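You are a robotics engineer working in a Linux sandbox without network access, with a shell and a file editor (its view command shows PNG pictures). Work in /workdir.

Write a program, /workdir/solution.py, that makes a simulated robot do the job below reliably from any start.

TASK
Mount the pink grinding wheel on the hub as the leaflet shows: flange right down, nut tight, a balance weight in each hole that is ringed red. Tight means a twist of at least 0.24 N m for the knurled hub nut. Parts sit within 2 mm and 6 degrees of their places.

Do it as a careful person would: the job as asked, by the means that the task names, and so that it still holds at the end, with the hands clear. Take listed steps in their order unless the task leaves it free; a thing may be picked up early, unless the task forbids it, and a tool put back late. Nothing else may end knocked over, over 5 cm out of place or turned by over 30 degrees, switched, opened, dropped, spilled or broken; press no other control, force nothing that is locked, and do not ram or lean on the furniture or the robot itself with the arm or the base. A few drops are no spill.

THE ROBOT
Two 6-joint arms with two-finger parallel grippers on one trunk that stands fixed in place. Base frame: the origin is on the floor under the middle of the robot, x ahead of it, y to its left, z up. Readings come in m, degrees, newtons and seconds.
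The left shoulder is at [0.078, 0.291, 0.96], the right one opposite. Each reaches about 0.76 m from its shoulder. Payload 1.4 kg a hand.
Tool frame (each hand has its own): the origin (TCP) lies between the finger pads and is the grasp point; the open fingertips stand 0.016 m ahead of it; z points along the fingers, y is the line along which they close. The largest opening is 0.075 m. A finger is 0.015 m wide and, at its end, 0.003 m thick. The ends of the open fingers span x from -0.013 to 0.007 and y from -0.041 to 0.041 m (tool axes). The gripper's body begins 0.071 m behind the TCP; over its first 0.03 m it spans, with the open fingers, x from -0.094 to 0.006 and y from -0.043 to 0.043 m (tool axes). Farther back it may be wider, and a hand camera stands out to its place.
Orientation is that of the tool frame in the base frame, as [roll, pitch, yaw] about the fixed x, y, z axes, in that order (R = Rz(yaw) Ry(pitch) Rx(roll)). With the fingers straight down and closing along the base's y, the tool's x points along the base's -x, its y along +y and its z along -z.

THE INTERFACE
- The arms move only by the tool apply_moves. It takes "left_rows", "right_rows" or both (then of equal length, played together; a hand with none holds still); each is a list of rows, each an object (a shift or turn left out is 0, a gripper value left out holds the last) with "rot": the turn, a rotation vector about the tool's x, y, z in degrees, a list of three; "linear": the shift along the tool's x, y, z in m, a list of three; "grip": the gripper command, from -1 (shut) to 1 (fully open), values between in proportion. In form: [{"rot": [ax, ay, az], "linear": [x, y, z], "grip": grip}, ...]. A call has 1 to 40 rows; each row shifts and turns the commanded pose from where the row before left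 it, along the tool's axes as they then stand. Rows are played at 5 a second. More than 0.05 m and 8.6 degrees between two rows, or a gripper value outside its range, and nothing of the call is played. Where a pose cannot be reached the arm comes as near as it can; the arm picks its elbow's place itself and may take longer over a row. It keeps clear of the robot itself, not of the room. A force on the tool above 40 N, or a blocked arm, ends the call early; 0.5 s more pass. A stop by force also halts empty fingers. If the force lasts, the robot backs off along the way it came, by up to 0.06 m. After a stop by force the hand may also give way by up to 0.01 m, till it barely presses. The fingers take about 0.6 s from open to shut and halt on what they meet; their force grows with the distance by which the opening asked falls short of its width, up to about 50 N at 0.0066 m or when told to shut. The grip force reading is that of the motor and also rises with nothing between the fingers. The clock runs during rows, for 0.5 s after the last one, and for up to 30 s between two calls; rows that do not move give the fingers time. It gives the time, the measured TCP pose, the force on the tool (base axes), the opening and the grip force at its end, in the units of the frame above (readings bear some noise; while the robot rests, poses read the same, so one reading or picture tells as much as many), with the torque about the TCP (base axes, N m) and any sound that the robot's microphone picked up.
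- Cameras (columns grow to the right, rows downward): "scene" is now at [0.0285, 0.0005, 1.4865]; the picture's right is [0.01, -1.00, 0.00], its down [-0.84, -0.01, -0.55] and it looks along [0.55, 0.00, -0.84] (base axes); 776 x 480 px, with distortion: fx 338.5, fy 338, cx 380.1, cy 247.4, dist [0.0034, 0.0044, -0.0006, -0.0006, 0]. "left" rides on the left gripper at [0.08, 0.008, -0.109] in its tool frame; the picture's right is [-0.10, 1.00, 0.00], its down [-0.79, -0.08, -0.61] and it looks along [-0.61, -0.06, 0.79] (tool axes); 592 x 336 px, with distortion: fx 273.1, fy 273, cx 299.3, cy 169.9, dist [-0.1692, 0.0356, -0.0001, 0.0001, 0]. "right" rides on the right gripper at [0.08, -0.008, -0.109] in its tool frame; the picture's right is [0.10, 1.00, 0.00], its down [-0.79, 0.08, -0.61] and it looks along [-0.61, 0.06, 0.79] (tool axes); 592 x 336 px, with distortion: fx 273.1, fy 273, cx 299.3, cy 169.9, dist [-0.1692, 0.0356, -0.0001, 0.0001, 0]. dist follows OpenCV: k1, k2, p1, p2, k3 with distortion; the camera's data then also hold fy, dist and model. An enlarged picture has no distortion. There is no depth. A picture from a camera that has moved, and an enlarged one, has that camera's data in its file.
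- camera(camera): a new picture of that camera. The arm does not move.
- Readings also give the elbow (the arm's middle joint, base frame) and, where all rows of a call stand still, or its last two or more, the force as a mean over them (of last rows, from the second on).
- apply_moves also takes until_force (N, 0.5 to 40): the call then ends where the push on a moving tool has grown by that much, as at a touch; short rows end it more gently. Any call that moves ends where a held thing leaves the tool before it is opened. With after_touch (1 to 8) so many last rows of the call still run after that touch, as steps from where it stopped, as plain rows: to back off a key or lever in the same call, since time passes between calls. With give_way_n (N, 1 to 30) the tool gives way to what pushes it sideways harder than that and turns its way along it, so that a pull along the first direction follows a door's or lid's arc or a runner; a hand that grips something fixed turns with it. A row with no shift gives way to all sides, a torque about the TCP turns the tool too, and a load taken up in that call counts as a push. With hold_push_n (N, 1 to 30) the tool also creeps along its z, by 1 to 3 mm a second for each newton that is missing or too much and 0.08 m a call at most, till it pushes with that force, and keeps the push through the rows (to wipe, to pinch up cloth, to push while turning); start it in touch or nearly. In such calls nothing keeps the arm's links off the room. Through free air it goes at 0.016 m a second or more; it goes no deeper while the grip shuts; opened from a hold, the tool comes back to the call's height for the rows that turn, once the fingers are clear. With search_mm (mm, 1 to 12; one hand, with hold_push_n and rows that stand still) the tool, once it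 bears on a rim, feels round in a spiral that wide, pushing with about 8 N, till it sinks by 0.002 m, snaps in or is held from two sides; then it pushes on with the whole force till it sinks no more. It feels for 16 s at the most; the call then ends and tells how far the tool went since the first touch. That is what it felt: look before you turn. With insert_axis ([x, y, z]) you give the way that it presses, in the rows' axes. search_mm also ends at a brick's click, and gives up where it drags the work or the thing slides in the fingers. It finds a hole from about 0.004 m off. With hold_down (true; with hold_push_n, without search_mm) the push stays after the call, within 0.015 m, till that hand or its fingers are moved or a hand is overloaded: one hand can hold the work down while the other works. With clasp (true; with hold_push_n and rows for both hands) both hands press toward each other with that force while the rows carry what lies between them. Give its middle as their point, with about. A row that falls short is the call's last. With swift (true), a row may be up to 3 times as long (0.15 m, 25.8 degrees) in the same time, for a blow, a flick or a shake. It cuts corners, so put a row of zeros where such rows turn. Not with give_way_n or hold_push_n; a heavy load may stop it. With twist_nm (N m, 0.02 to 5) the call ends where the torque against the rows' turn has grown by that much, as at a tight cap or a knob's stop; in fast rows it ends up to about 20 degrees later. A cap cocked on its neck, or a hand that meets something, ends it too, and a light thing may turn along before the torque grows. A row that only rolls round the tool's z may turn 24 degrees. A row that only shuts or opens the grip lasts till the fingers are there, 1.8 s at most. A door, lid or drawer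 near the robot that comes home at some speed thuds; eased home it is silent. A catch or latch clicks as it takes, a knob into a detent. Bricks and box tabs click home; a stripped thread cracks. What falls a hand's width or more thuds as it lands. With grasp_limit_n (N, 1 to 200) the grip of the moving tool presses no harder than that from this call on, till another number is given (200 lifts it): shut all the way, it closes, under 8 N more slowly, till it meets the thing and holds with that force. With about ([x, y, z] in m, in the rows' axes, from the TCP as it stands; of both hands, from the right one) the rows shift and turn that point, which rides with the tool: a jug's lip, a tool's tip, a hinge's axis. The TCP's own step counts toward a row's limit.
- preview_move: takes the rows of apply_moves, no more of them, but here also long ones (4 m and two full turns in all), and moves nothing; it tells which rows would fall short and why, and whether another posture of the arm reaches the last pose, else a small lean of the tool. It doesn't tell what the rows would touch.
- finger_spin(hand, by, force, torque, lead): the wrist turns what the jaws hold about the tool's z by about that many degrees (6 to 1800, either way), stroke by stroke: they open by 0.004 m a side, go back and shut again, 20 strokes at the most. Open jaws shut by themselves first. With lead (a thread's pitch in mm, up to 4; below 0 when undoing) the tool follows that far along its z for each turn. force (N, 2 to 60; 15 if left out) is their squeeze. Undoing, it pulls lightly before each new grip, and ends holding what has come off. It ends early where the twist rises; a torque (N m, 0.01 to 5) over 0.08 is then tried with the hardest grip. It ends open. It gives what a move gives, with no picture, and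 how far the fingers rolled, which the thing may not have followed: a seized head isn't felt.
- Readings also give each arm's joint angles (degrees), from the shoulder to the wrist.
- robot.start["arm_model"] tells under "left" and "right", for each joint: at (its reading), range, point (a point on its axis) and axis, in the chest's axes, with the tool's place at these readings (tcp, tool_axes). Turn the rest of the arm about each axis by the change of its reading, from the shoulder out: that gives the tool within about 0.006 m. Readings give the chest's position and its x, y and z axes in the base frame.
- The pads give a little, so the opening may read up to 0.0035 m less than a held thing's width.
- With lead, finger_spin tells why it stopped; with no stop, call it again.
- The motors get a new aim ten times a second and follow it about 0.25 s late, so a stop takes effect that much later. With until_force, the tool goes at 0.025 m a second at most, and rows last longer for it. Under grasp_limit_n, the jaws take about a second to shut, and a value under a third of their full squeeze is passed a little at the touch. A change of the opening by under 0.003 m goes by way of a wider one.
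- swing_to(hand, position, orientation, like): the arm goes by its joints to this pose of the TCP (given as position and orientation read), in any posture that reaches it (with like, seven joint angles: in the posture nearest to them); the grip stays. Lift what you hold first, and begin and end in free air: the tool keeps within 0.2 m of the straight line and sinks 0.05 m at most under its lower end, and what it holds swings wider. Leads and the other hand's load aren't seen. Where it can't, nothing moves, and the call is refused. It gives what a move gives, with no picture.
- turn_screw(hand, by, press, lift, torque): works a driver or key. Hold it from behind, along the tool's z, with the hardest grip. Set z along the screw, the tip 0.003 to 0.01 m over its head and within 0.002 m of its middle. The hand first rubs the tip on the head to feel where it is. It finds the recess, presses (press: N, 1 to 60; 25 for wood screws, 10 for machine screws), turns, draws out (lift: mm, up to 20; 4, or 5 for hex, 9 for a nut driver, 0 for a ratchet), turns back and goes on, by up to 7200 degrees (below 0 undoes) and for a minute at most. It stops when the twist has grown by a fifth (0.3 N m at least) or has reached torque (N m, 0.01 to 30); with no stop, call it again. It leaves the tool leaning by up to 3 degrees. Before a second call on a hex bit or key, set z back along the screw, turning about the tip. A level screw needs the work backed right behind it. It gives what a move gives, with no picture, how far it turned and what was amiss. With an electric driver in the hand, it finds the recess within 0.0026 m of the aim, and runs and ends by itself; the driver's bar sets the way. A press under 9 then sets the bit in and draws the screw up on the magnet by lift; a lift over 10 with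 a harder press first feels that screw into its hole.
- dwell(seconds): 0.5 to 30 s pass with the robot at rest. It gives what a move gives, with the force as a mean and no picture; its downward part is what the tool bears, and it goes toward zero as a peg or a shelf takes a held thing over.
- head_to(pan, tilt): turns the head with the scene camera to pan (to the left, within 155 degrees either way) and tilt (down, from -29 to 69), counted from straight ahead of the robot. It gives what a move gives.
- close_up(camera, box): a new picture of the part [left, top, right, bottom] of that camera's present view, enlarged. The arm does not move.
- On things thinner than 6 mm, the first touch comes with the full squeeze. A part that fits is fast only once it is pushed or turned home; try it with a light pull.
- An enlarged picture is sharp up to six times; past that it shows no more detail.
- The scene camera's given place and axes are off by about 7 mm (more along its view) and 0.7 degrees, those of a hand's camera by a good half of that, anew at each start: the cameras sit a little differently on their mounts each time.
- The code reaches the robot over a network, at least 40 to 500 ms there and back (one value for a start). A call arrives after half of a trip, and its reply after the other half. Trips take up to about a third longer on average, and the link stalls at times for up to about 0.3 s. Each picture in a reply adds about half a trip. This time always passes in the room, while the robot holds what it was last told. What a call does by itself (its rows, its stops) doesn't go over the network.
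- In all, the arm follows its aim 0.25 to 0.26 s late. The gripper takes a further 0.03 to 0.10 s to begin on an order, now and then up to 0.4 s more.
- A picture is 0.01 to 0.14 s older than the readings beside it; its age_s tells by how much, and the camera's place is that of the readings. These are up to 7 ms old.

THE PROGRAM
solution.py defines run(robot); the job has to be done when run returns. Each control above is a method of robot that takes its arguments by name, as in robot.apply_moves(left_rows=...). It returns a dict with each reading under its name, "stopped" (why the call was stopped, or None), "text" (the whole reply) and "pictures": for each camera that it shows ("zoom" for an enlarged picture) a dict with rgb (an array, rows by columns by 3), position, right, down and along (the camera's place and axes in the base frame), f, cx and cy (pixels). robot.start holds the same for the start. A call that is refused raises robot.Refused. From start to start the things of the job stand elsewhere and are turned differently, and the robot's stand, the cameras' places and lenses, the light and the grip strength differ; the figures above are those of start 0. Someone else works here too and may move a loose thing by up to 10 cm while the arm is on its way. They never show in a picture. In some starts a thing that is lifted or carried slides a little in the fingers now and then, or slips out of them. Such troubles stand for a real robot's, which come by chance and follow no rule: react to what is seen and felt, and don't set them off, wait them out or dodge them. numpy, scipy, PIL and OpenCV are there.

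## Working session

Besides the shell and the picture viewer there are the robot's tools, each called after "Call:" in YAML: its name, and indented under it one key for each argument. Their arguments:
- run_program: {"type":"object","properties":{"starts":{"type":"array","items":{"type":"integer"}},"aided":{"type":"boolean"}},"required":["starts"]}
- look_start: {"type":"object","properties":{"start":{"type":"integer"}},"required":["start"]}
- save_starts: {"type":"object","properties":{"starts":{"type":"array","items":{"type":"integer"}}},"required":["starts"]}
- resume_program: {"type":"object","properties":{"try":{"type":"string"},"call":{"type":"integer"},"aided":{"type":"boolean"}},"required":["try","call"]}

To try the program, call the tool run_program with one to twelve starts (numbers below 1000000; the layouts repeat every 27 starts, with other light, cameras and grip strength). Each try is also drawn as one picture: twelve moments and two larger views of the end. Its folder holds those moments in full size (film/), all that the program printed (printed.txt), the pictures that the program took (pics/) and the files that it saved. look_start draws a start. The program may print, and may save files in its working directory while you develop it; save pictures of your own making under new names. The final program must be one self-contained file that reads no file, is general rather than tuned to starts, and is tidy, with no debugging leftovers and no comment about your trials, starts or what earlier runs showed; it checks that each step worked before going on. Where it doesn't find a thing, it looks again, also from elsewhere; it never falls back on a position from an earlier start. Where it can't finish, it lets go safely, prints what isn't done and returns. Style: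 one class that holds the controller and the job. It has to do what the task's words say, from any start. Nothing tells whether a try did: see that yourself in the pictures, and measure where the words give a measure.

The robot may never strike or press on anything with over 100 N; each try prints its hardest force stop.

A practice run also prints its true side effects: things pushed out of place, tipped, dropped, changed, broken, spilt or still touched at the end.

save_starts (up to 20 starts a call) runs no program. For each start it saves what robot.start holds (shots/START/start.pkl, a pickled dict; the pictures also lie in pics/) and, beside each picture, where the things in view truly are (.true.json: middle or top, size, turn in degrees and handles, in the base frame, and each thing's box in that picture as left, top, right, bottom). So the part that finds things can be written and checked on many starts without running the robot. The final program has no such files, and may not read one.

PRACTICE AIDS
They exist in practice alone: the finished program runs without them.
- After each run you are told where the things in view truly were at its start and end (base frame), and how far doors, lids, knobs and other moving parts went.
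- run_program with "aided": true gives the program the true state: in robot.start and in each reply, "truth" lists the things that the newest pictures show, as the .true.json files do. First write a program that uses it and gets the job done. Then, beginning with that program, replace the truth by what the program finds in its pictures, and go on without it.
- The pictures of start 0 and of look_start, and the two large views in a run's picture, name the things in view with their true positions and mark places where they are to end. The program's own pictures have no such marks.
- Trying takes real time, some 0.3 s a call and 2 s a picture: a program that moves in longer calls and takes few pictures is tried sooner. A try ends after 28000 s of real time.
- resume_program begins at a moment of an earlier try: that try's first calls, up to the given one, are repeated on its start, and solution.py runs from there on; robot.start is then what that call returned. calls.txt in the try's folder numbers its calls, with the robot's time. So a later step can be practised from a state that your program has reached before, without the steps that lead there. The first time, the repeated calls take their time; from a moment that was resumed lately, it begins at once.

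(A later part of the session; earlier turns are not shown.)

```bash
cd /workdir && cat src/g_handle.py src/h_nut.py src/i_job.py
```

```text
    # ------------------------------------------------------------ handling

    def home_in(self, arm, name, span):
        """Ties the arm to a loose part by a look with its camera."""
        body, pose = self.shapes[name], self.poses[name]
        others = [(self.shapes[other], self.poses[other]) for other in self.poses.keys() - {name}]
        if name == 'wheel' and tilt(pose) > 80:
            others.append((CRADLE, shift(*pose[:3, 3])))
        view = self.zoom_on(arm, body, pose, span)
        seen, matched, _ = locate([view], body, [pose], span, belief(span * 1000, 1.5), others)
        ray = (view['pose'] - seen)[:3, 3]
        if body['mark'] and ray[2] > 0.5 * norm(ray):    # the mark shows from above only
            seen = face_mark(view, body, seen, 3)
        if matched < MATCHED or np.degrees(norm(gap(pose, seen)[3:])) > 12:
            raise RuntimeError(f'the {name} is not where it was')
        arm.offset = shift(*pose[:3, 3] - seen[:3, 3]) @ arm.offset

    def pick(self, arm, name, manner, grasp, span):
        """Grips a part that lies within span of where it was seen."""
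        self.grip(arm, 0.075)
        wanted = self.poses[name] @ grasp
        goal, short = [self.tool(arm, self.nearest_joints(arm, wanted @ shift(z=z)))
                       for z in (0, -0.035)]
        lookout = shift(z=0.02) @ short
        edge_on = manner == 'wheel'    # from the grasp itself its face does not show
        if edge_on:
            lookout = shift(z=0.03) @ lookout @ shift(y=0.09 * np.sign(goal[2, 1] - goal[0, 1] / 2))
        look = None if edge_on else lambda: self.home_in(arm, name, 0.008)
        self.travel(arm, self.nearest_joints(arm, lookout))
        self.home_in(arm, name, span)
        self.grip(arm, OPENINGS[manner])
        self.straight(arm, short)
        self.settle(arm, short, 2.5, 5, look=look)
        arm.engaged = True
        self.straight(arm, goal @ shift(z=-0.001))
        self.settle(arm, goal, 1.5 if edge_on else 0.8, look=look)
        self.grip(arm, 0)
        if abs(self.opening(arm) + 0.001 - WIDTHS[manner]) > 0.003:
            raise RuntimeError(f'the fingers missed the {name}')
        arm.held, arm.manner, arm.hold = name, manner, inv(grasp)
        arm.origin = arm.offset, arm.hold, self.tool(arm) @ arm.hold

    def lift(self, arm, height):
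        """Raises the held part to that height; a flange also comes out from under the wheel."""
        goal = self.tool(arm) @ arm.hold
        goal[2, 3] = height
        away = (goal - self.poses['hub'])[:2, 3]
        if arm.held == 'flange' and 0.08 < norm(away) < 0.115:
            goal[:2, 3] += away * (0.115 / norm(away) - 1)
        for _ in range(3):
            if (self.tool(arm) @ arm.hold)[2, 3] < height - 0.008:
                self.straight(arm, goal @ inv(arm.hold))

    def take_bearings(self, arm, span):
        """Ties the arm to the hub by a look at it and at what is on it."""
        body, hub, stack = self.shapes['hub'], self.poses['hub'], ['hub', *self.mounted[:2]]
        if 'flange' in stack:    # its holes show the turn
            hub = self.poses['flange'] @ shift(z=-SEATS['flange'])
        # The turn about the hub doesn't always show; this keeps it from drifting.
        arm.offset = hub @ turn('z', -heading(arm.offset) / 5) @ inv(hub) @ arm.offset
        for name in stack[1:]:
            body = stacked(body, self.shapes[name], SEATS[name] * 1000)
        others = [(self.shapes[name], self.tool(arm) @ arm.hold if name == arm.held else pose)
                  for name, pose in self.poses.items() if name not in stack]
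        for span in (span, 3 * span):
            views = [self.zoom_on(arm, self.shapes[stack[-1]], self.poses[stack[-1]], span)]
            guesses = hub @ turn('z', [0, -8, 8] if 'flange' in stack and span > 0.01 else [0])
            prior = belief(span * 1000, 1)
            seen, matched, _ = locate(views, body, guesses, span, prior, others)
            top = seen @ shift(z=SEATS['flange'])
            if 'flange' in stack:    # the wheel has play, so the last word goes to the flange
                top, _, _ = refine(views, self.shapes['flange'], top, top, prior,
                                   [*others, (body, seen)], [3] * 3)
            if matched > MATCHED:
                arm.offset = hub @ shift(z=SEATS['flange']) @ inv(top) @ arm.offset
                return
        raise RuntimeError(f'the {arm.name} camera does not find the hub')

    def check_hold(self, arm, span):
        """Finds how the part now lies in the fingers."""
        body, tool = self.shapes[arm.held], self.tool(arm)
        guess = tool @ arm.hold
        others = [(self.shapes[name], self.poses[name]) for name in ('hub', *self.mounted)]
        # The hand's camera sees a wheel edge on, and behind a ring it can't see the hub.
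        cameras = dict(wheel=[None, arm], ring=[None]).get(arm.manner, [arm])
        for span, swivels in ((span, [0]), (0.02, [-30, -15, 0, 15, 30])):
            views = [self.zoom_on(camera, body, guess, span) for camera in cameras]
            prior = belief((span * 1000, 1.5, span * 1000), (3, 8, 3), tool)
            pose, matched, _ = locate(views, body, tool @ turn('y', swivels) @ arm.hold, span,
                                      prior, others)
            if matched > MATCHED:
                arm.hold = inv(tool) @ pose
                return
        raise RuntimeError(f'the {arm.held} does not show in the fingers')

    def sight(self, arm):
        """Takes a fresh look at the held part, and at the hub unless the part hides it."""
        if arm.manner != 'ring':
            with suppress(RuntimeError):
                self.take_bearings(arm, 0.005)
        self.check_hold(arm, 0.005)

    def sunk(self, arm, rim):
        """Millimetres by which the held part is past a rim; at most zero if it is beside it."""
        away = (self.tool(arm) @ arm.hold - rim)[:3, 3] * 1000
        beside = norm(away[:2]) > 2 + 6 * RIMS[kind(arm.held)][0][2]
        return min(-away[2], 0) if beside else -away[2]

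    def on_hub(self, arm):
        top = shift(z=RIMS[kind(arm.held)][0][0] / 1000)
        return self.sunk(arm, top @ self.seat(arm.held)) > PAST

    def enter(self, arm, rim, across):
        """Lines the held part up over a rim that it meets in that pose, and lets it past."""
        for _ in range(5):
            above = shift(*(0, 0, -0.001) - self.dip_step(arm, 0.0045)[1]) @ rim
            self.settle(arm, above, across, 2.5, 1.5, lambda: self.sight(arm))
            for depth in (0.012, 0.021, 0.03):    # the shoulder may stick
                self.dip(arm, depth)
                self.sight(arm)
                if self.sunk(arm, rim) > -0.6:
                    break
            for depth, push, mouth in ((0, 2.5, -9), (0.004, 4, 0.7)):
                if mouth < self.sunk(arm, rim) < PAST:
                    self.work_in(arm, shift(z=-depth) @ self.tool(arm) @ arm.hold, push)
                    self.sight(arm)
            if self.sunk(arm, rim) > PAST:
                return self.ease(arm)
            self.straight(arm, shift(z=0.012) @ self.tool(arm))
        raise RuntimeError(f'the {arm.held} does not go on')

    @staticmethod
    def unload(arm):
        """Forgets the hand's load; gives its name."""
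        name, arm.held, arm.hold = arm.held, None, np.eye(4)
        arm.bias, arm.doubt = np.zeros(6), np.tile(np.eye(2) * 0.1, (6, 1, 1))
        return name

    def release(self, arm):
        self.poses[arm.held] = self.tool(arm) @ arm.hold
        self.ease(arm)
        self.unload(arm)
        self.ease(arm)
        self.grip(arm, RELEASES[arm.manner])
        self.back_out(arm)

    def back_out(self, arm):
        self.straight(arm, self.tool(arm) @ shift(z=-0.035))
        arm.engaged = False

    def place(self, arm, end):
        """Carries the held part to the hub and lets it down as far as it goes."""
        seat, (aim, enough, _) = self.seat(arm.held), DEPTHS[kind(arm.held)]
        end = shift(*(seat - end)[:3, 3]) @ end
        rims = [(shift(*self.poses['hub'][:2, 0] * aside / 1000, height / 1000) @ end, across)
                for height, aside, across in RIMS[kind(arm.held)]]
        over = shift(z=0.025) @ rims[0][0] @ inv(arm.hold)
        arm.offset = arm.stand
        self.travel(arm, self.nearest_joints(arm, shift(z=0.03) @ over))
        self.straight(arm, over)
        self.take_bearings(arm, 0.015)
        self.check_hold(arm, 0.015)
        for rim, across in rims:
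            self.enter(arm, rim, across)
        self.sight(arm)
        for _ in range(3):
            if (self.tool(arm) @ arm.hold - seat)[2, 3] > enough / 1000:
                self.work_in(arm, shift(z=aim / 1000) @ end)
                self.sight(arm)
        if not self.on_hub(arm):
            raise RuntimeError(f'the {arm.held} has come off again')
        self.release(arm)

    def hang_up(self, arm, end):
        """Lets a wheel that is held as a ring down over the stud, and leaves it to slide on."""
        aside = 0.07 * (end @ inv(arm.hold) - end)[:2, 3]    # room for the finger in its bore
        rim = shift(*aside, RIMS['wheel'][0][0] / 1000 - 0.037) @ end
        arm.offset = arm.stand
        self.travel(arm, self.nearest_joints(arm, shift(z=0.04) @ rim @ inv(arm.hold)))
        self.enter(arm, rim, 1.2)
        self.work_in(arm, shift(*aside) @ end)
        self.release(arm)

    def press_home(self, name):
        """Presses on a part that has jammed askew, with a fingertip on either side of the shaft."""
        pose, (options, lean_costs) = self.poses[name], grasps('nut')
        tools = shift(*pose[:3, 3] + (0, 0, 0.018)) @ options
        uphill = np.abs(tools[..., :2, 1] @ pose[:2, 2]) / (norm(pose[:2, 2]) + 0.01)
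        costs = self.awkwardness(name, tools, 0.056) + lean_costs - 5 * uphill
        side, i, j = np.unravel_index(costs.argmin(), costs.shape)
        self.press(self.arms[side], name, 0.056, tools[i, j], tools[i, j])

    def press(self, arm, name, opening, start, *tools):
        """Lines the tool up at start, then bears down on a part through the further poses."""
        self.grip(arm, 0.056)
        self.travel(arm, self.nearest_joints(arm, shift(z=0.06) @ start))
        self.home_in(arm, name, 0.02)
        self.grip(arm, opening)
        self.settle(arm, self.tool(arm, self.nearest_joints(arm, shift(z=0.05) @ start)), 3, 5)
        self.settle(arm, start, 2, 3, look=lambda: self.home_in(arm, name, 0.008))
        for tool in tools:
            self.work_in(arm, tool, 5)
        self.straight(arm, shift(z=0.06) @ self.tool(arm))

    def set_down(self, arm, pose):
        """Puts the held part down on the bench or in its cradle, feeling for it."""
        self.travel(arm, self.nearest_joints(arm, shift(z=0.06) @ pose @ inv(arm.hold)))
        for aside in (0, 0.002, -0.002, 0.004, -0.004) if arm.held == 'wheel' else ():
            self.settle(arm, shift(z=0.04) @ pose @ shift(z=aside), 0.7, 3, 0.7)
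            self.dip(arm, 0.03)
            if (self.tool(arm) @ arm.hold - pose)[2, 3] < 0.026:    # it has found the slot
                break
        self.straight(arm, shift(z=0.015) @ pose @ inv(arm.hold))
        for depth in (0, 0.007, 0.014, 0.021):
            self.work_in(arm, shift(z=-depth) @ pose)
            height = (self.tool(arm) @ arm.hold - pose)[2, 3]
            if height > 0.005 - depth:
                break
        if height > 0.02:
            raise RuntimeError(f'something is under the {arm.held}')
        self.release(arm)

    def deliver(self, arm, end):
        """Lifts the held part and takes it to the hub, or to a stopover on the bench."""
        self.lift(arm, self.poses[arm.held][2, 3] + 0.055)
        if arm.manner == 'ring':
            self.hang_up(arm, end)
        elif norm((end - self.seat(arm.held))[:2, 3]) < 0.01:
            self.place(arm, end)
        else:
            self.set_down(arm, end)

    # ------------------------------------------------------------ the nut

    def longest_stroke(self):
        """The arm, and its grasps in clockwise order, that turn the nut farthest in one go."""
        options, lean_costs = grasps('nut')
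        free = self.awkwardness('nut', self.poses['nut'] @ options, OPENINGS['nut'], 0.02) < 4
        strokes = []
        for arm, first, lean in np.argwhere(free):
            turns = first - np.arange(len(options))
            turns = turns[:free[arm, turns, lean].argmin()]
            merit = len(turns) - 3 * lean_costs[lean]
            strokes.append((merit, self.arms[arm], options[turns, lean]))
        if not strokes:
            raise RuntimeError('neither hand has room to turn the nut')
        return max(strokes, key=lambda stroke: stroke[0])[1:]

    def twist_to(self, arm, poses, limit):
        """Turns the gripped nut through tool poses or till the torque grows by limit; gives it."""
        commands, _ = self.lead(arm, np.vstack([self.joints(arm), self.joints_for(arm, poses)]))
        rows = self.pace(arm, commands[1:], 1) + commands[-1:] * 2
        stopped = self.play(arm, rows, twist_nm=limit)
        if stopped and 'torque' not in stopped:
            raise RuntimeError(f'the {arm.name} arm was {stopped}')
        return IDLE_TWIST + limit if stopped else self.state[arm.name + '_moment'][2]

    def stroke(self, arm, poses, enough):
        """One clockwise stroke with the nut gripped anew; gives the torque at its end.

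        Given a torque that is enough, it goes step by step and ends there.
        """
        self.grip(arm, 0)
        if abs(self.opening(arm) - WIDTHS['nut']) > 0.003:
            raise RuntimeError('the fingers missed the nut')
        for part in poses[1:, None] if enough else [poses[1:]]:
            torque = self.twist_to(arm, part, 2 * TWIST if enough else TWIST / 2)
            if enough and torque > enough:
                break
        self.ease(arm)
        self.grip(arm, OPENINGS['nut'])
        return torque

    def screw(self):
        """Runs the nut down its thread and tightens it."""
        arm, grips = self.longest_stroke()
        self.grip(arm, OPENINGS['nut'])
        self.travel(arm, self.joints_for(arm, self.poses['nut'] @ grips[0] @ shift(z=-0.035)))
        self.take_bearings(arm, 0.02)
        arm.engaged = True
        self.straight(arm, self.poses['nut'] @ grips[0])
        idle, enough = [IDLE_TWIST], None
        for _ in range(int(MOST_TURNS * 48 / len(grips))):
            self.settle(arm, self.poses['nut'] @ grips[0], 2.5, 2, 3, lambda: self.follow_nut(arm))
            poses = self.poses['nut'] @ grips
            torque = self.stroke(arm, shift(z=-0.001) @ poses, enough)
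            if enough and torque > enough:
                print(f'The nut took a twist of {torque - np.median(idle):.2f} N m.')
                self.follow_nut(arm)
                self.tight = (self.poses['nut'] - self.seat('nut'))[2, 3] < 0.0015
                return self.back_out(arm)
            if torque > np.median(idle) + TWIST / 3:
                enough = np.median(idle) + TWIST
            else:
                idle, enough = idle + [torque], None
            reached = norm(poses - self.tool(arm), axis=(1, 2)).argmin()
            self.follow(arm, self.joints_for(arm, poses[reached::-1]))
        raise RuntimeError('the nut does not get tight')

    def follow_nut(self, arm):
        """Looks how far down its thread the nut has come."""
        self.take_bearings(arm, 0.006)
        body, guess = self.shapes['nut'], self.seat('nut')
        guess[2, 3] = self.poses['nut'][2, 3]
        view = self.zoom_on(arm, body, guess, 0.006)
        pose, matched, _ = locate([view], body, [guess], 0.004, belief((0.05, 0.05, 4), 0.3))
        if matched > 0.3:
            self.poses['nut'] = pose

    # ------------------------------------------------------------ the job

    def advance(self, name, tries):
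        """Does the next thing that a part needs."""
        for arm in self.arms:
            if not arm.sightings:
                self.calibrate(arm)
        if name not in self.poses:
            self.search(name)
        if name == 'nut' and self.threaded:
            return self.screw()
        away = (self.poses[name] - self.seat(name))[:3, 3] * 1000
        if name in ('wheel', 'flange') and norm(away) < RIMS[name][-1][0] - 2:
            self.jams[name] += 1
            if self.jams[name] % 3:    # every third time it is taken off and put on anew
                return self.press_home(name)
        if name == 'first weight':
            self.pair_weights()
        on_bench = self.poses[name][2, 3] < self.bench + 0.06
        manners = ['wheel', 'ring'] if name == 'wheel' and on_bench else [kind(name)]
        cost, manner, arm, grasp, end = min(self.plan(name, manner) for manner in manners)
        if name == 'flange' and on_bench and cost > STRAINED:
            effort, hand, tools = self.plan_slide()
            if effort < min(cost, UNSAFE):
                return self.press(hand, name, 0, *tools)
        if cost > UNSAFE:
            raise RuntimeError(f'there is no safe way to grip the {name}')
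        self.pick(arm, name, manner, grasp, min(0.015 + 0.005 * tries, 0.04))
        try:
            self.deliver(arm, end)
        except RuntimeError:
            if not arm.held or self.on_hub(arm):
                raise
            self.deliver(arm, end)    # a second go is safer than putting it back

    def let_go(self, arm):
        """Frees a hand after a failed step; its load stays on the hub or goes back where it was."""
        if arm.held and self.on_hub(arm):
            self.release(arm)
        elif arm.held:
            arm.offset, arm.hold, pose = arm.origin
            self.set_down(arm, pose)
        elif arm.engaged:
            arm.engaged = False    # if it can't back out, it leaves upwards
            self.grip(arm, max(self.opening(arm), min(self.opening(arm) + 0.015, 0.044)))
            self.back_out(arm)

    def work(self):
        tries = dict.fromkeys(PARTS, 0)
        while max(tries.values()) <= MOST_TRIES:
            name = PARTS[len(self.mounted)]
            tries[name] += 1
            try:
                for arm in self.arms:
                    self.let_go(arm)
                self.survey()
                if len(self.mounted) == len(PARTS):
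                    return print('Done: wheel, flange, nut and both weights are mounted.')
                name = PARTS[len(self.mounted)]
                if tries[name] <= MOST_TRIES:
                    self.advance(name, tries[name])
            except (RuntimeError, self.robot.Refused) as problem:
                print(f'While mounting the {name}: {problem}.')
        for arm in self.arms:
            with suppress(RuntimeError, self.robot.Refused):
                self.let_go(arm)
                self.park(arm)
        print('Not mounted:', ', '.join(PARTS[len(self.mounted):]))


def run(robot):
    WheelMounter(robot).work()
```

```bash
cd /workdir && cat tools/dev.py && ls runs/070_start115 | head -40 && python3 tools/sm.py 070 | cut -c1-260
```

```text
# ======== dev hooks
import pickle,time,traceback,os
np.set_printoptions(precision=2,suppress=True,linewidth=200)
_LOG=[None];_N=[0];_M=[None];_FITS=[]
def log(*a):
    if _LOG[0] is None: _LOG[0]=open('log.txt','w')
    print(f'[{_N[0]} t{_M[0].state["t"] if _M[0] else 0}]',*a,file=_LOG[0],flush=True)
def mm(step): return np.r_[step[:3]*1000,np.degrees(step[3:])].round(1)
class _Count:
    def __init__(s,r): s.r=r;s.start=r.start;s.Refused=r.Refused
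    def __getattr__(s,n):
        def f(**k):
            _N[0]+=1
            r=getattr(s.r,n)(**k)
            extra=[l for l in r.get('text','').split('\n') if l and not l.startswith(('t:','stops so','left_','right_','chest','head pan','left joints','right joints'))]
            if extra and n not in('close_up','camera'): log('TEXT',n,extra)
            if r.get('truth'): s.truth=r['truth']
            return r
        return f
_init=WheelMounter.__init__
def _i(self,robot):
    _LOG[0]=None;_N[0]=0;_init(self,_Count(robot));_M[0]=self
WheelMounter.__init__=_i
_locate=locate
def locate(views,body,guesses,span,prior,others=()):
    r=_locate(views,body,guesses,span,prior,others)
    nm=([k for k,v in _M[0].shapes.items() if v is body]+['x'])[0].split()[-1]
    log('  fit',nm,'q %.2f'%r[1],'d',mm(gap(guesses[0],r[0])),'at',(r[0][:3,3]*1000).round(1),'tilt %.1f'%tilt(r[0]))
    ims=[]
    for v in views:
        im=v['rgb'][...,::-1].copy()
        for P,c in((guesses[0],(255,0,255)),(r[0],(0,255,0))):
            for u,w in outline(v,body,P,others)[1][::(3 if c[0] else 1)]:
                if 0<=u<im.shape[1]-1 and 0<=w<im.shape[0]-1: im[int(w):int(w)+2,int(u):int(u)+2]=c
        ims.append(cv2.resize(im,(592,336)) if len(views)>1 else im)
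    cv2.imwrite('fit%04d_%s.jpg'%(_N[0],nm),np.hstack(ims))
    if KEEP: pickle.dump(([{k:x for k,x in v.items() if k not in('toned','edges')} for v in views],body,guesses,span,prior,others),open('fit%04d_%s.pkl'%(_N[0],nm),'wb'))
    return r
KEEP=False
def _wrap(name,after=None,before=None):
    f=getattr(WheelMounter,name,None)
    if f is None: return
    def g(self,*a,**k):
        b=before(self,*a,**k) if before else None
        r=f(self,*a,**k)
        if after: after(self,r,b,*a,**k)
        return r
    setattr(WheelMounter,name,g)
_wrap('tap',lambda s,r,b,arm,step:log('    tap',step,'got',s.joints(arm)-b),lambda s,arm,step:s.joints(arm))
_wrap('follow',lambda s,r,b,arm,path,*a,**k:log('    follow',arm.name[0],len(np.atleast_2d(path)),s.joints(arm).round(0),'err',s.joints(arm)-np.atleast_2d(path)[-1],'bias',arm.bias.round(1),'lag',arm.friction.round(1)))
_wrap('settle',lambda s,r,b,arm,goal,*a,**k:log('  settle',_N[0]-b,'calls, left',mm(gap(s.tool(arm)@arm.hold,goal))),lambda *a,**k:_N[0])
def _sight(s,r,b,arm):
    r=s.tool(arm)@arm.hold;S=s.seat(arm.held);log('  SIGHT from seat',mm(gap(S,r))[:3],'axis',np.degrees(r[:2,2]*np.sign(r[2,2])-S[:2,2]).round(1),'yaw %.1f'%heading(inv(S)@r))
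_wrap('sight',_sight)
_wrap('dip',lambda s,r,b,arm,d:log('    dip',d,'got',s.joints(arm)-b,'lead',arm.command-s.joints(arm)-s.sag(arm,s.joints(arm))),lambda s,arm,d:s.joints(arm))
_wrap('work_in',lambda s,r,b,arm,*d:log('    work_in',d[1:],'got',s.joints(arm)-b,'lead',arm.command-s.joints(arm)-s.sag(arm,s.joints(arm))),lambda s,arm,*d:s.joints(arm))
_wrap('twist_to',lambda s,r,b,arm,p,*k:log('  TWIST',len(p),r if r is None else round(r,2),'Mz',s.state[arm.name+'_moment'][2],'nut h %.1f'%((s.poses['nut']-s.seat('nut'))[2,3]*1000)))
_wrap('seated',lambda s,r,b,n:log('SEATED',n,r))
_wrap('grip',lambda s,r,b,arm,*a,**k:log('  grip',a,s.opening(arm),s.state[arm.name+'_grasp_force']))
_wrap('reconcile',lambda s,r,b,arm,*a:log('  reconcile',arm.zero,arm.offset[:3,3]*1000,'res',[mm(gap(s.tool(arm,q)@x,p)) for q,x,p in arm.sightings]))
for _n in('survey','calibrate','pick','place','screw','set_down','release'):
    _wrap(_n,None,lambda s,*a,_n=_n,**k:log(_n.upper(),[getattr(x,'name',x) for x in a if not isinstance(x,np.ndarray)]))
def checkpoint(m,tag):
    pickle.dump({k:v for k,v in m.__dict__.items() if k not in('robot','state')},open(f'cp_{tag}.pkl','wb'));log('CHECKPOINT',tag)
def restore(robot,path,n=0):
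    m=WheelMounter.__new__(WheelMounter);m.__dict__=pickle.load(open(path,'rb'));m.robot=_Count(robot);m.state=robot.start;_M[0]=m;_N[0]=n
    m.__dict__.setdefault('pan',0);m.__dict__.setdefault('jams',dict(wheel=0,flange=0))
    for a in m.arms: a.__dict__.setdefault('manner',None)
    for a in m.arms: a.__dict__.setdefault('friction',np.array([0.45, 1.3, 0.9, 1.4, 1.2, 1.05]))
    return m
def truth(m,cam='scene',names=('wheel','flange','nut','weight')):
    r=m.robot.camera(camera=cam);t=r.get('truth') or []
    t=t['things'] if isinstance(t,dict) else t
    for x in t:
        if x['name'].split()[-1] in names: log('TRUTH',x['name'],x['centre'],'yaw',x['yaw'],'tilt',x['tilt'])
def _cp(m,tag):
    d={k:v for k,v in m.__dict__.items() if k not in('robot','state')};d['state']={k:v for k,v in m.state.items() if k!='pictures'}
    pickle.dump(d,open(f'cp{_N[0]:04d}_{tag}.pkl','wb'))
_wrap('advance',None,lambda s,name,*a:_cp(s,name.split()[0]))
import re
_play=WheelMounter.play;_take=WheelMounter.take_command;_LAST=[None]
def _p(self,arm,commands,**o):
    _LAST[0]=np.vstack([arm.command,commands]);return _play(self,arm,commands,**o)
def _t(self,arm):
    import sys
    if sys._getframe(1).f_code.co_name=='park': return _take(self,arm)
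    txt=self.state['text'];r=re.search(r'in row (\d+)',txt)
    if 'torque grew' not in txt:
        k=int(r.group(1)) if r else len(_LAST[0])-1
        log('  STOPPED at',self.joints(arm).round(1),'F',self.state[arm.name+'_wrist_force'],'rows',len(_LAST[0])-1,_LAST[0][max(k-2,0):k+1,1:4].round(1).tolist())
    _take(self,arm)
    if 'torque grew' not in txt: log('  RESYNC at',self.joints(arm).round(1),'cmd',arm.command.round(1),'F',self.state[arm.name+'_wrist_force'])
WheelMounter.play=_p;WheelMounter.take_command=_t
def resume(robot):
    """Restores whichever saved checkpoint matches the present readings."""
    import glob
    def d(f):
        s=pickle.load(open(f,'rb')).get('state')
        return 1e9 if not s else abs(s['t']-robot.start['t'])/100+sum(norm(np.subtract(s[k],robot.start[k])) for k in('left_joint angles','right_joint angles'))
    f=min(glob.glob('/workdir/data/cp/s*_[0-9]*.pkl'),key=d)
    m=restore(robot,f,int(f.split('_')[-1][:-4]));log('RESUMED',f,d(f));return m
import json
_PL=[None]
_play2=WheelMounter.play
def _p2(self,arm,commands,**o):
    import sys
    before=self.joints(arm);c0=arm.command.copy();who=sys._getframe(1).f_code.co_name
    load=self.sag(arm,before)-arm.bias;held=arm.held;bias=arm.bias.copy();lag=arm.friction.copy()
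    r=_play2(self,arm,commands,**o)
    if _PL[0] is None or _PL[0][1] is not self: _PL[0]=(open('plays.jsonl','w'),self)
    R=lambda x:np.round(x,3).tolist()
    print(json.dumps(dict(n=_N[0],who=who,arm=arm.name,before=R(before),c0=R(c0),cmds=R(np.atleast_2d(commands)),after=R(self.joints(arm)),held=held,load=R(self.sag(arm,self.joints(arm))-arm.bias),bias=R(bias),lag=R(lag),stopped=bool(r),eng=arm.engaged,F=self.state[arm.name+'_wrist_force'],M=self.state[arm.name+'_moment'])),file=_PL[0][0],flush=True)
    return r
WheelMounter.play=_p2
def fresh(robot):
    """A new controller in the middle of an earlier try."""
    s=dict(pickle.load(open('/workdir/shots/0/start.pkl','rb')));s.update(robot.start)
    s['pictures']={c:robot.camera(camera=c)['pictures'][c] for c in('left','right','scene')}
    class W:
        start=s;Refused=robot.Refused
        def __getattr__(_,n): return getattr(robot,n)
    m=WheelMounter(W())
    for a in m.arms: _take(m,a)
    return m
def until(m,count,n=6,first=True):
    for i in range(n):
        try:
            if i or not first:
                for a in m.arms: m.let_go(a)
                m.survey()
            if len(m.mounted)>=count: break
            m.advance(PARTS[len(m.mounted)],1)
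        except RuntimeError as p: log('PROBLEM',p)
    print(m.mounted)

def _insp(s,r,b,name):
    pose,down=r;q=_Q[0][1];p=_Q[0][0];S=s.seat(name);_,aside,height=(p-S)[:3,3]*1000
    log('INSPECT',name,'q %.2f aside %.1f height %.1f tilt %.1f yaw %.1f'%(q,aside,height,tilt(p),heading(inv(S)@p)))
_Q=[None];_refine=refine
def refine(*a,**k):
    _Q[0]=_refine(*a,**k);return _Q[0]
_wrap('inspect',_insp)
_PLANS=[]
_wrap('plan',lambda s,r,b,*a:_PLANS.append(r))
def _plan(s,arm,name,manner,grasp,span):
    cost,_,_,_,end=[p for p in _PLANS if p[3] is grasp][-1];_PLANS.clear()
    log('PLAN',name,'%.1f'%cost,arm.name,'lean %.0f'%(180-tilt(grasp)),s.joints_for(arm,s.poses[name]@grasp).round(),s.joints_for(arm,end@grasp).round(),end[:3,3]*1000)
_wrap('pick',None,_plan)
import builtins
def print(*a,**k):
    if 'file' not in k and _M[0]: log('PROBLEM' if str(a[0]).startswith('While') else 'SAID',' '.join(map(str,a)).split(': ')[-1])
    builtins.print(*a,**k)
calls.txt
cp0015_wheel.pkl
cp0062_wheel.pkl
cp0111_wheel.pkl
cp0136_flange.pkl
cp0221_nut.pkl
cp0360_nut.pkl
cp0748_first.pkl
cp0827_second.pkl
film
film.png
fit0008_hub.jpg
fit0009_hub.jpg
fit0010_wheel.jpg
fit0011_wheel.jpg
fit0012_flange.jpg
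fit0013_nut.jpg
fit0014_weight.jpg
fit0015_weight.jpg
fit0018_x.jpg
fit0019_hub.jpg
fit0020_hub.jpg
fit0022_hub.jpg
fit0023_hub.jpg
fit0028_x.jpg
fit0029_hub.jpg
fit0030_hub.jpg
fit0032_hub.jpg
fit0033_hub.jpg
fit0038_wheel.jpg
fit0057_wheel.jpg
fit0058_wheel.jpg
fit0059_flange.jpg
fit0060_nut.jpg
fit0061_weight.jpg
fit0062_weight.jpg
fit0065_wheel.jpg
fit0068_wheel.jpg
fit0070_wheel.jpg
fit0072_wheel.jpg
== 070_start114 <wh .18 -3.1 -17.6> 
  #35 wh l90 c3.0: s1 s1 | s11 d s31 d W R <wh .81 0.1 0.2> 
  #125 fl r35 c1.8: 
  #128 !! the flange is not where it was. <fl .25 -0.0 -8.0> 
  #139 fl r30 c1.5: s1 s9 | s32 d s39 d W R <fl .68 0.1 0.8> 
  #260 nu l25 c3.2: s1 s5 | s11 d W R <fl .62 0.1 0.8> <nu .78 0.1 9.8> 
  #312 screw: s5 24x ..0.18 0.23 0.33 0.46 0.57 <fl .65 0.2 0.2> <nu .83 0.0 0.6> 
  #494 fi l25 c2.5: s3 s5 | s20 d R <fl .67 0.3 0.2> <fi .68 0.3 0.8> 
  #553 se r45 c9.0: s1 s7 | s11 d W R <fl .65 0.3 0.2> <se .82 -0.0 0.2>
== 070_start115 <wh .16 -1.3 -21.5> 
  #35 wh l90 c2.7: s1 s2 | (#47 'stopped in row 8 (left hand): the held thing left the tool; the command) 
  #48 !! the wheel slipped out of the fingers. <wh .17 3.5 -17.4> 
  #62 wh l15 c6.4: s1 s5 s13 d d W R <wh .84 -0.7 7.1> s1 s7 W <wh .80 -0.2 1.0> 
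  #136 fl r30 c2.9: s1 s1 | s8 d s35 d W R <fl .84 0.2 0.7> 
  #221 nu l20 c4.2: s1 s40 | (#283 'stopped in row 4 (left hand): the force on the tool passed its limit at) s24 d W W s32 d R <fl .78 -0.2 0.7> <nu .78 0.1 9.9> 
  #360 screw: s5 169x ..0.26 0.34 0.43 0.46 0.55 <fl .80 0.2 0.3> <nu .76 -0.0 0.7> 
  #748 fi l25 c2.6: s1 s9 | s38 d R <fl .81 0.2 0.3> <fi .76 0.4 0.4> 
  #827 se r40 c10.1: s3 s5 | s41 d W R <fl .79 0.2 0.3> <se .82 -0.1 0.5>
== 070_start116 <wh .17 -4.4 -16.8> 
  #34 wh r90 c2.0: s2 s1 | s15 d s15 d W R <wh .78 0.1 4.6> s1 s7 W <wh .81 0.1 0.4> 
  #137 fl r40 c14.0: s3 s7 |DOWN W W R <fl .29 -0.8 -8.4> 
  #174 fl l25 c1.8: s1 s5 | s8 d s20 d W R <fl .84 -0.2 0.6> 
  #248 nu r25 c1.5: s1 s5 | s8 d W R <fl .77 -0.2 0.6> <nu .75 0.0 9.9> 
  #297 screw: s26 19x ..0.12 0.08 0.34 0.46 0.75 <fl .80 0.1 0.3> <nu .76 -0.0 0.8> 
  #501 fi l25 c2.3: s3 s13 | s8 d R <fl .81 0.1 0.3> <fi .76 0.2 0.8> 
  #556 se r45 c8.9: s3 s5 | s8 d W R <fl .80 0.1 0.3> <se .79 0.1 0.4>
== 070_start117 <wh .18 0.6 -21.9> 
  #35 wh l90 c3.1: s1 s1 | s11 d s15 d W R <wh .84 0.1 0.5> 
  #108 fl r30 c12.6: s1 s9 |DOWN W W R <fl .28 0.5 -7.7> 
  #145 fl l25 c1.6: s1 s5 | s8 d W s5 d W R <fl .74 -0.1 1.4> 
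  #207 nu l25 c4.1: s1 s3 | s17 d W R <fl .69 -0.1 1.4> <nu .72 -0.1 10.6> 
  #263 screw: s8 23x ..0.31 0.35 0.43 0.48 0.61 <fl .76 0.3 1.1> <nu .74 0.0 1.1> 
  #426 fi l25 c2.0: s3 s3 | s8 d R <fl .76 0.3 1.1> <fi .63 0.8 0.8> 
  #471 se r45 c9.0: s3 s9 | s50 d W R <fl .77 0.4 1.0> <se .77 -0.2 0.6>
== 070_start118 <wh .13 -5.8 -21.8> 
  #35 wh l90 c2.5: s1 s3 | s11 d s23 d W R <wh .81 -0.2 4.5> s1 s11 W <wh .81 -0.1 0.4> 
  #147 fl r5 c11.2: s1 s40 | s17 d s38 d W R <fl .82 0.2 0.7> 
  #284 nu r20 c1.1: s1 s9 | s23 d R <fl .78 0.2 0.7> <nu .73 -0.1 9.9> 
  #349 screw: s29 105x ..0.16 0.17 0.22 0.37 0.54 <fl .79 0.2 0.6> <nu .77 -0.1 0.9> 
  #634 fi l40 c3.4: s3 s3 | s14 d W R <fl .81 0.2 0.6> <fi .78 0.4 0.7> 
  #688 se r40 c9.1: s1 s5 | s29 d W R <fl .82 0.2 0.5> <se .72 0.2 0.7>
== 070_start119 <wh .16 -4.0 -15.6> 
  #35 wh l90 c8.5: | s11 d s23 d W R <wh .84 -0.0 3.5> s1 s7 W <wh .83 -0.0 0.1> 
  #141 fl l25 c2.5: s3 s7 | s17 d s11 d W W R <fl .74 0.0 0.6> 
  #222 nu l25 c1.7: s1 s5 | s11 d W R <fl .63 0.0 0.6> <nu .80 -0.1 10.0> 
  #274 screw: s8 46x ..0.21 0.3 0.35 0.47 0.56 <fl .69 0.2 0.6> <nu .82 -0.1 0.8> 
  #431 fi l0 c3.3: s1 s5 | s11 d W R <fl .73 0.2 0.6> <fi .79 0.3 1.0> 
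  #482 se l25 c2.1: s1 s11 | s11 d W R <fl .72 0.2 0.6> <se .70 0.4 0.7>
== 070_start120 <wh .18 -2.6 -18.3> 
  #35 wh r90 c14.5: s4 | s11 d s31 d W R <wh .87 0.3 0.2> 
  #126 fl r30 c2.5: 
  #129 !! the flange is not where it was. <fl .33 0.7 -8.4> 
  #140 fl r35 c2.9: s7 s5 | s11 d W s17 d W W R <fl .78 0.2 0.7> 
  #226 nu l25 c2.2: s1 s5 | s17 d W R <fl .72 0.2 0.7> <nu .79 0.0 10.0> 
  #284 screw: s5 19x ..0.08 0.18 0.34 0.44 0.83 <fl .75 0.2 0.7> <nu .82 0.0 0.8> 
  #461 fi r45 c9.6: s1 s7 | s11 d W R <fl .77 0.2 0.7> <fi .81 0.1 0.9> 
  #514 se l25 c2.1: s1 s7 | s14 d W R <fl .76 0.3 0.6> <se .76 0.6 0.9>
== 070_start121 <wh .23 0.7 -22.5> 
  #34 wh l90 c4.5: | s11 d s27 d W R <wh .79 0.1 6.8> s1 s7 W <wh .81 -0.0 1.0> 
  #142 fl l35 c2.0: 
  #145 !! the flange is not where it was. <fl .24 0.5 -7.5> 
  #156 fl l35 c2.1: s3 s9 | s8 d s8 d W W R <fl .70 -0.1 1.2> 
  #227 nu l20 c1.6: s1 s3 | s32 d W R <fl .73 -0.1 1.3> <nu .76 0.1 10.3> 
  #298 screw: s2 12x ..0.11 0.09 0.34 0.38 0.5 <fl .78 0.1 1.4> <nu .76 0.0 1.0> 
  #519 fi l5 c3.9: s1 s3 | s14 d R <fl .79 0.1 1.3> <fi .80 0.1 1.2> 
  #568 se l25 c2.2: s1 s7 | s23 d R <fl .80 0.2 1.3> <se .75 0.2 1.5>
== 070_start122 <wh .17 1.3 -24.5> 
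  #34 wh l90 c4.0: s1 | s7 d s23 d W R <wh .85 -0.0 0.2> 
  #110 fl r35 c1.9: s1 s3 | s14 d s8 d W W R <fl .79 0.2 0.7> 
  #179 nu r25 c2.3: s3 s3 | s11 d R <fl .73 0.2 0.7> <nu .76 0.2 10.2> 
  #228 screw: s8 24x ..0.19 0.28 0.37 0.46 0.59 <fl .78 0.3 0.6> <nu .80 0.0 0.8> 
  #386 fi l25 c2.1: s3 s7 | s14 d W R <fl .79 0.3 0.5> <fi .63 0.4 0.4> 
  #444 se r45 c9.3: s3 s7 | s23 d W R <fl .77 0.3 0.5> <se .63 0.3 0.6>
== 070_start123 <wh .23 -0.2 -23.5> 
  #35 wh l90 c11.5: s2 | s11 d s23 d W R <wh .84 0.1 0.7> 
  #116 fl l20 c2.1: s1 s19 | s17 d s17 d W R <fl .72 -0.2 1.2> 
  #210 nu l20 c0.9: s3 s5 | s20 d R <fl .69 -0.2 1.1> <nu .76 -0.1 10.3> 
  #270 screw: s17 17x ..0.26 0.29 0.4 0.47 0.5 <fl .79 0.3 1.3> <nu .75 -0.1 1.1> 
  #388 fi l0 c3.0: s3 s3 | s53 d R <fl .81 0.3 1.3> <fi .71 0.3 1.0> 
  #478 se l25 c2.2: s3 s9 | s11 d R <fl .82 0.3 1.2> <se .67 0.4 0.8>
== 070_start124 <wh .21 0.5 -25.4> 
  #35 wh l90 c2.2: | s7 d s19 d W R <wh .83 0.2 0.3> 
  #106 fl r35 c2.3: s3 s3 | s14 d W s11 d W W R <fl .72 0.2 1.0> 
  #183 nu l25 c1.9: s1 s5 | s11 d W R <fl .65 0.2 0.9> <nu .80 0.1 10.2> 
  #235 screw: s5 22x ..0.18 0.25 0.36 0.42 0.57 <fl .71 0.3 0.8> <nu .82 0.0 1.0> 
  #388 fi l25 c2.3: s3 s5 | s32 d R <fl .71 0.4 0.7> <fi .72 0.4 0.8> 
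  #459 se r45 c9.5: s1 s3 | s26 d W R <fl .70 0.4 0.7> <se .79 -0.1 0.8>
== 070_start137 <wh .15 -4.9 -15.7> 
  #38 wh r90 c1.8: s3 | s11 d s11 d W R <wh .85 0.2 0.3> s5 W W <fl .25 0.4 -7.9> 
  #131 fl r50 c7.2: s1 s3 (#143 'stopped in row 13 (right hand): the held thing left the tool; the comma) 
  #144 !! the flange slipped out of the fingers. <fl .25 0.3 -7.9> 
  #157 fl r45 c16.9: s1 s5 |DOWN (#172 'stopped in row 11 (right hand): the held thing left the tool; the comma) 
  #173 !! the flange slipped out of the fingers. <fl .23 0.6 -7.9> 
  #207 fl r20 c12.0: 
  #210 !! the flange is not where it was. <fl .25 0.6 -7.9> 
  #240 fl r45 c4.1: 
  #243 !! the flange is not where it was. <fl .25 0.7 -7.9> 
  #273 !! there is no safe way to grip the flange. <fl .24 0.1 -7.8> 
  #317 !! the flange is nowhere to be seen. <fl .25 0.2 -7.8> 
  #346 !! there is no safe way to grip the flange. <fl .23 0.3 -7.9> 
  #375 !! there is no safe way to grip the flange. <fl .25 0.1 -7.8>
```

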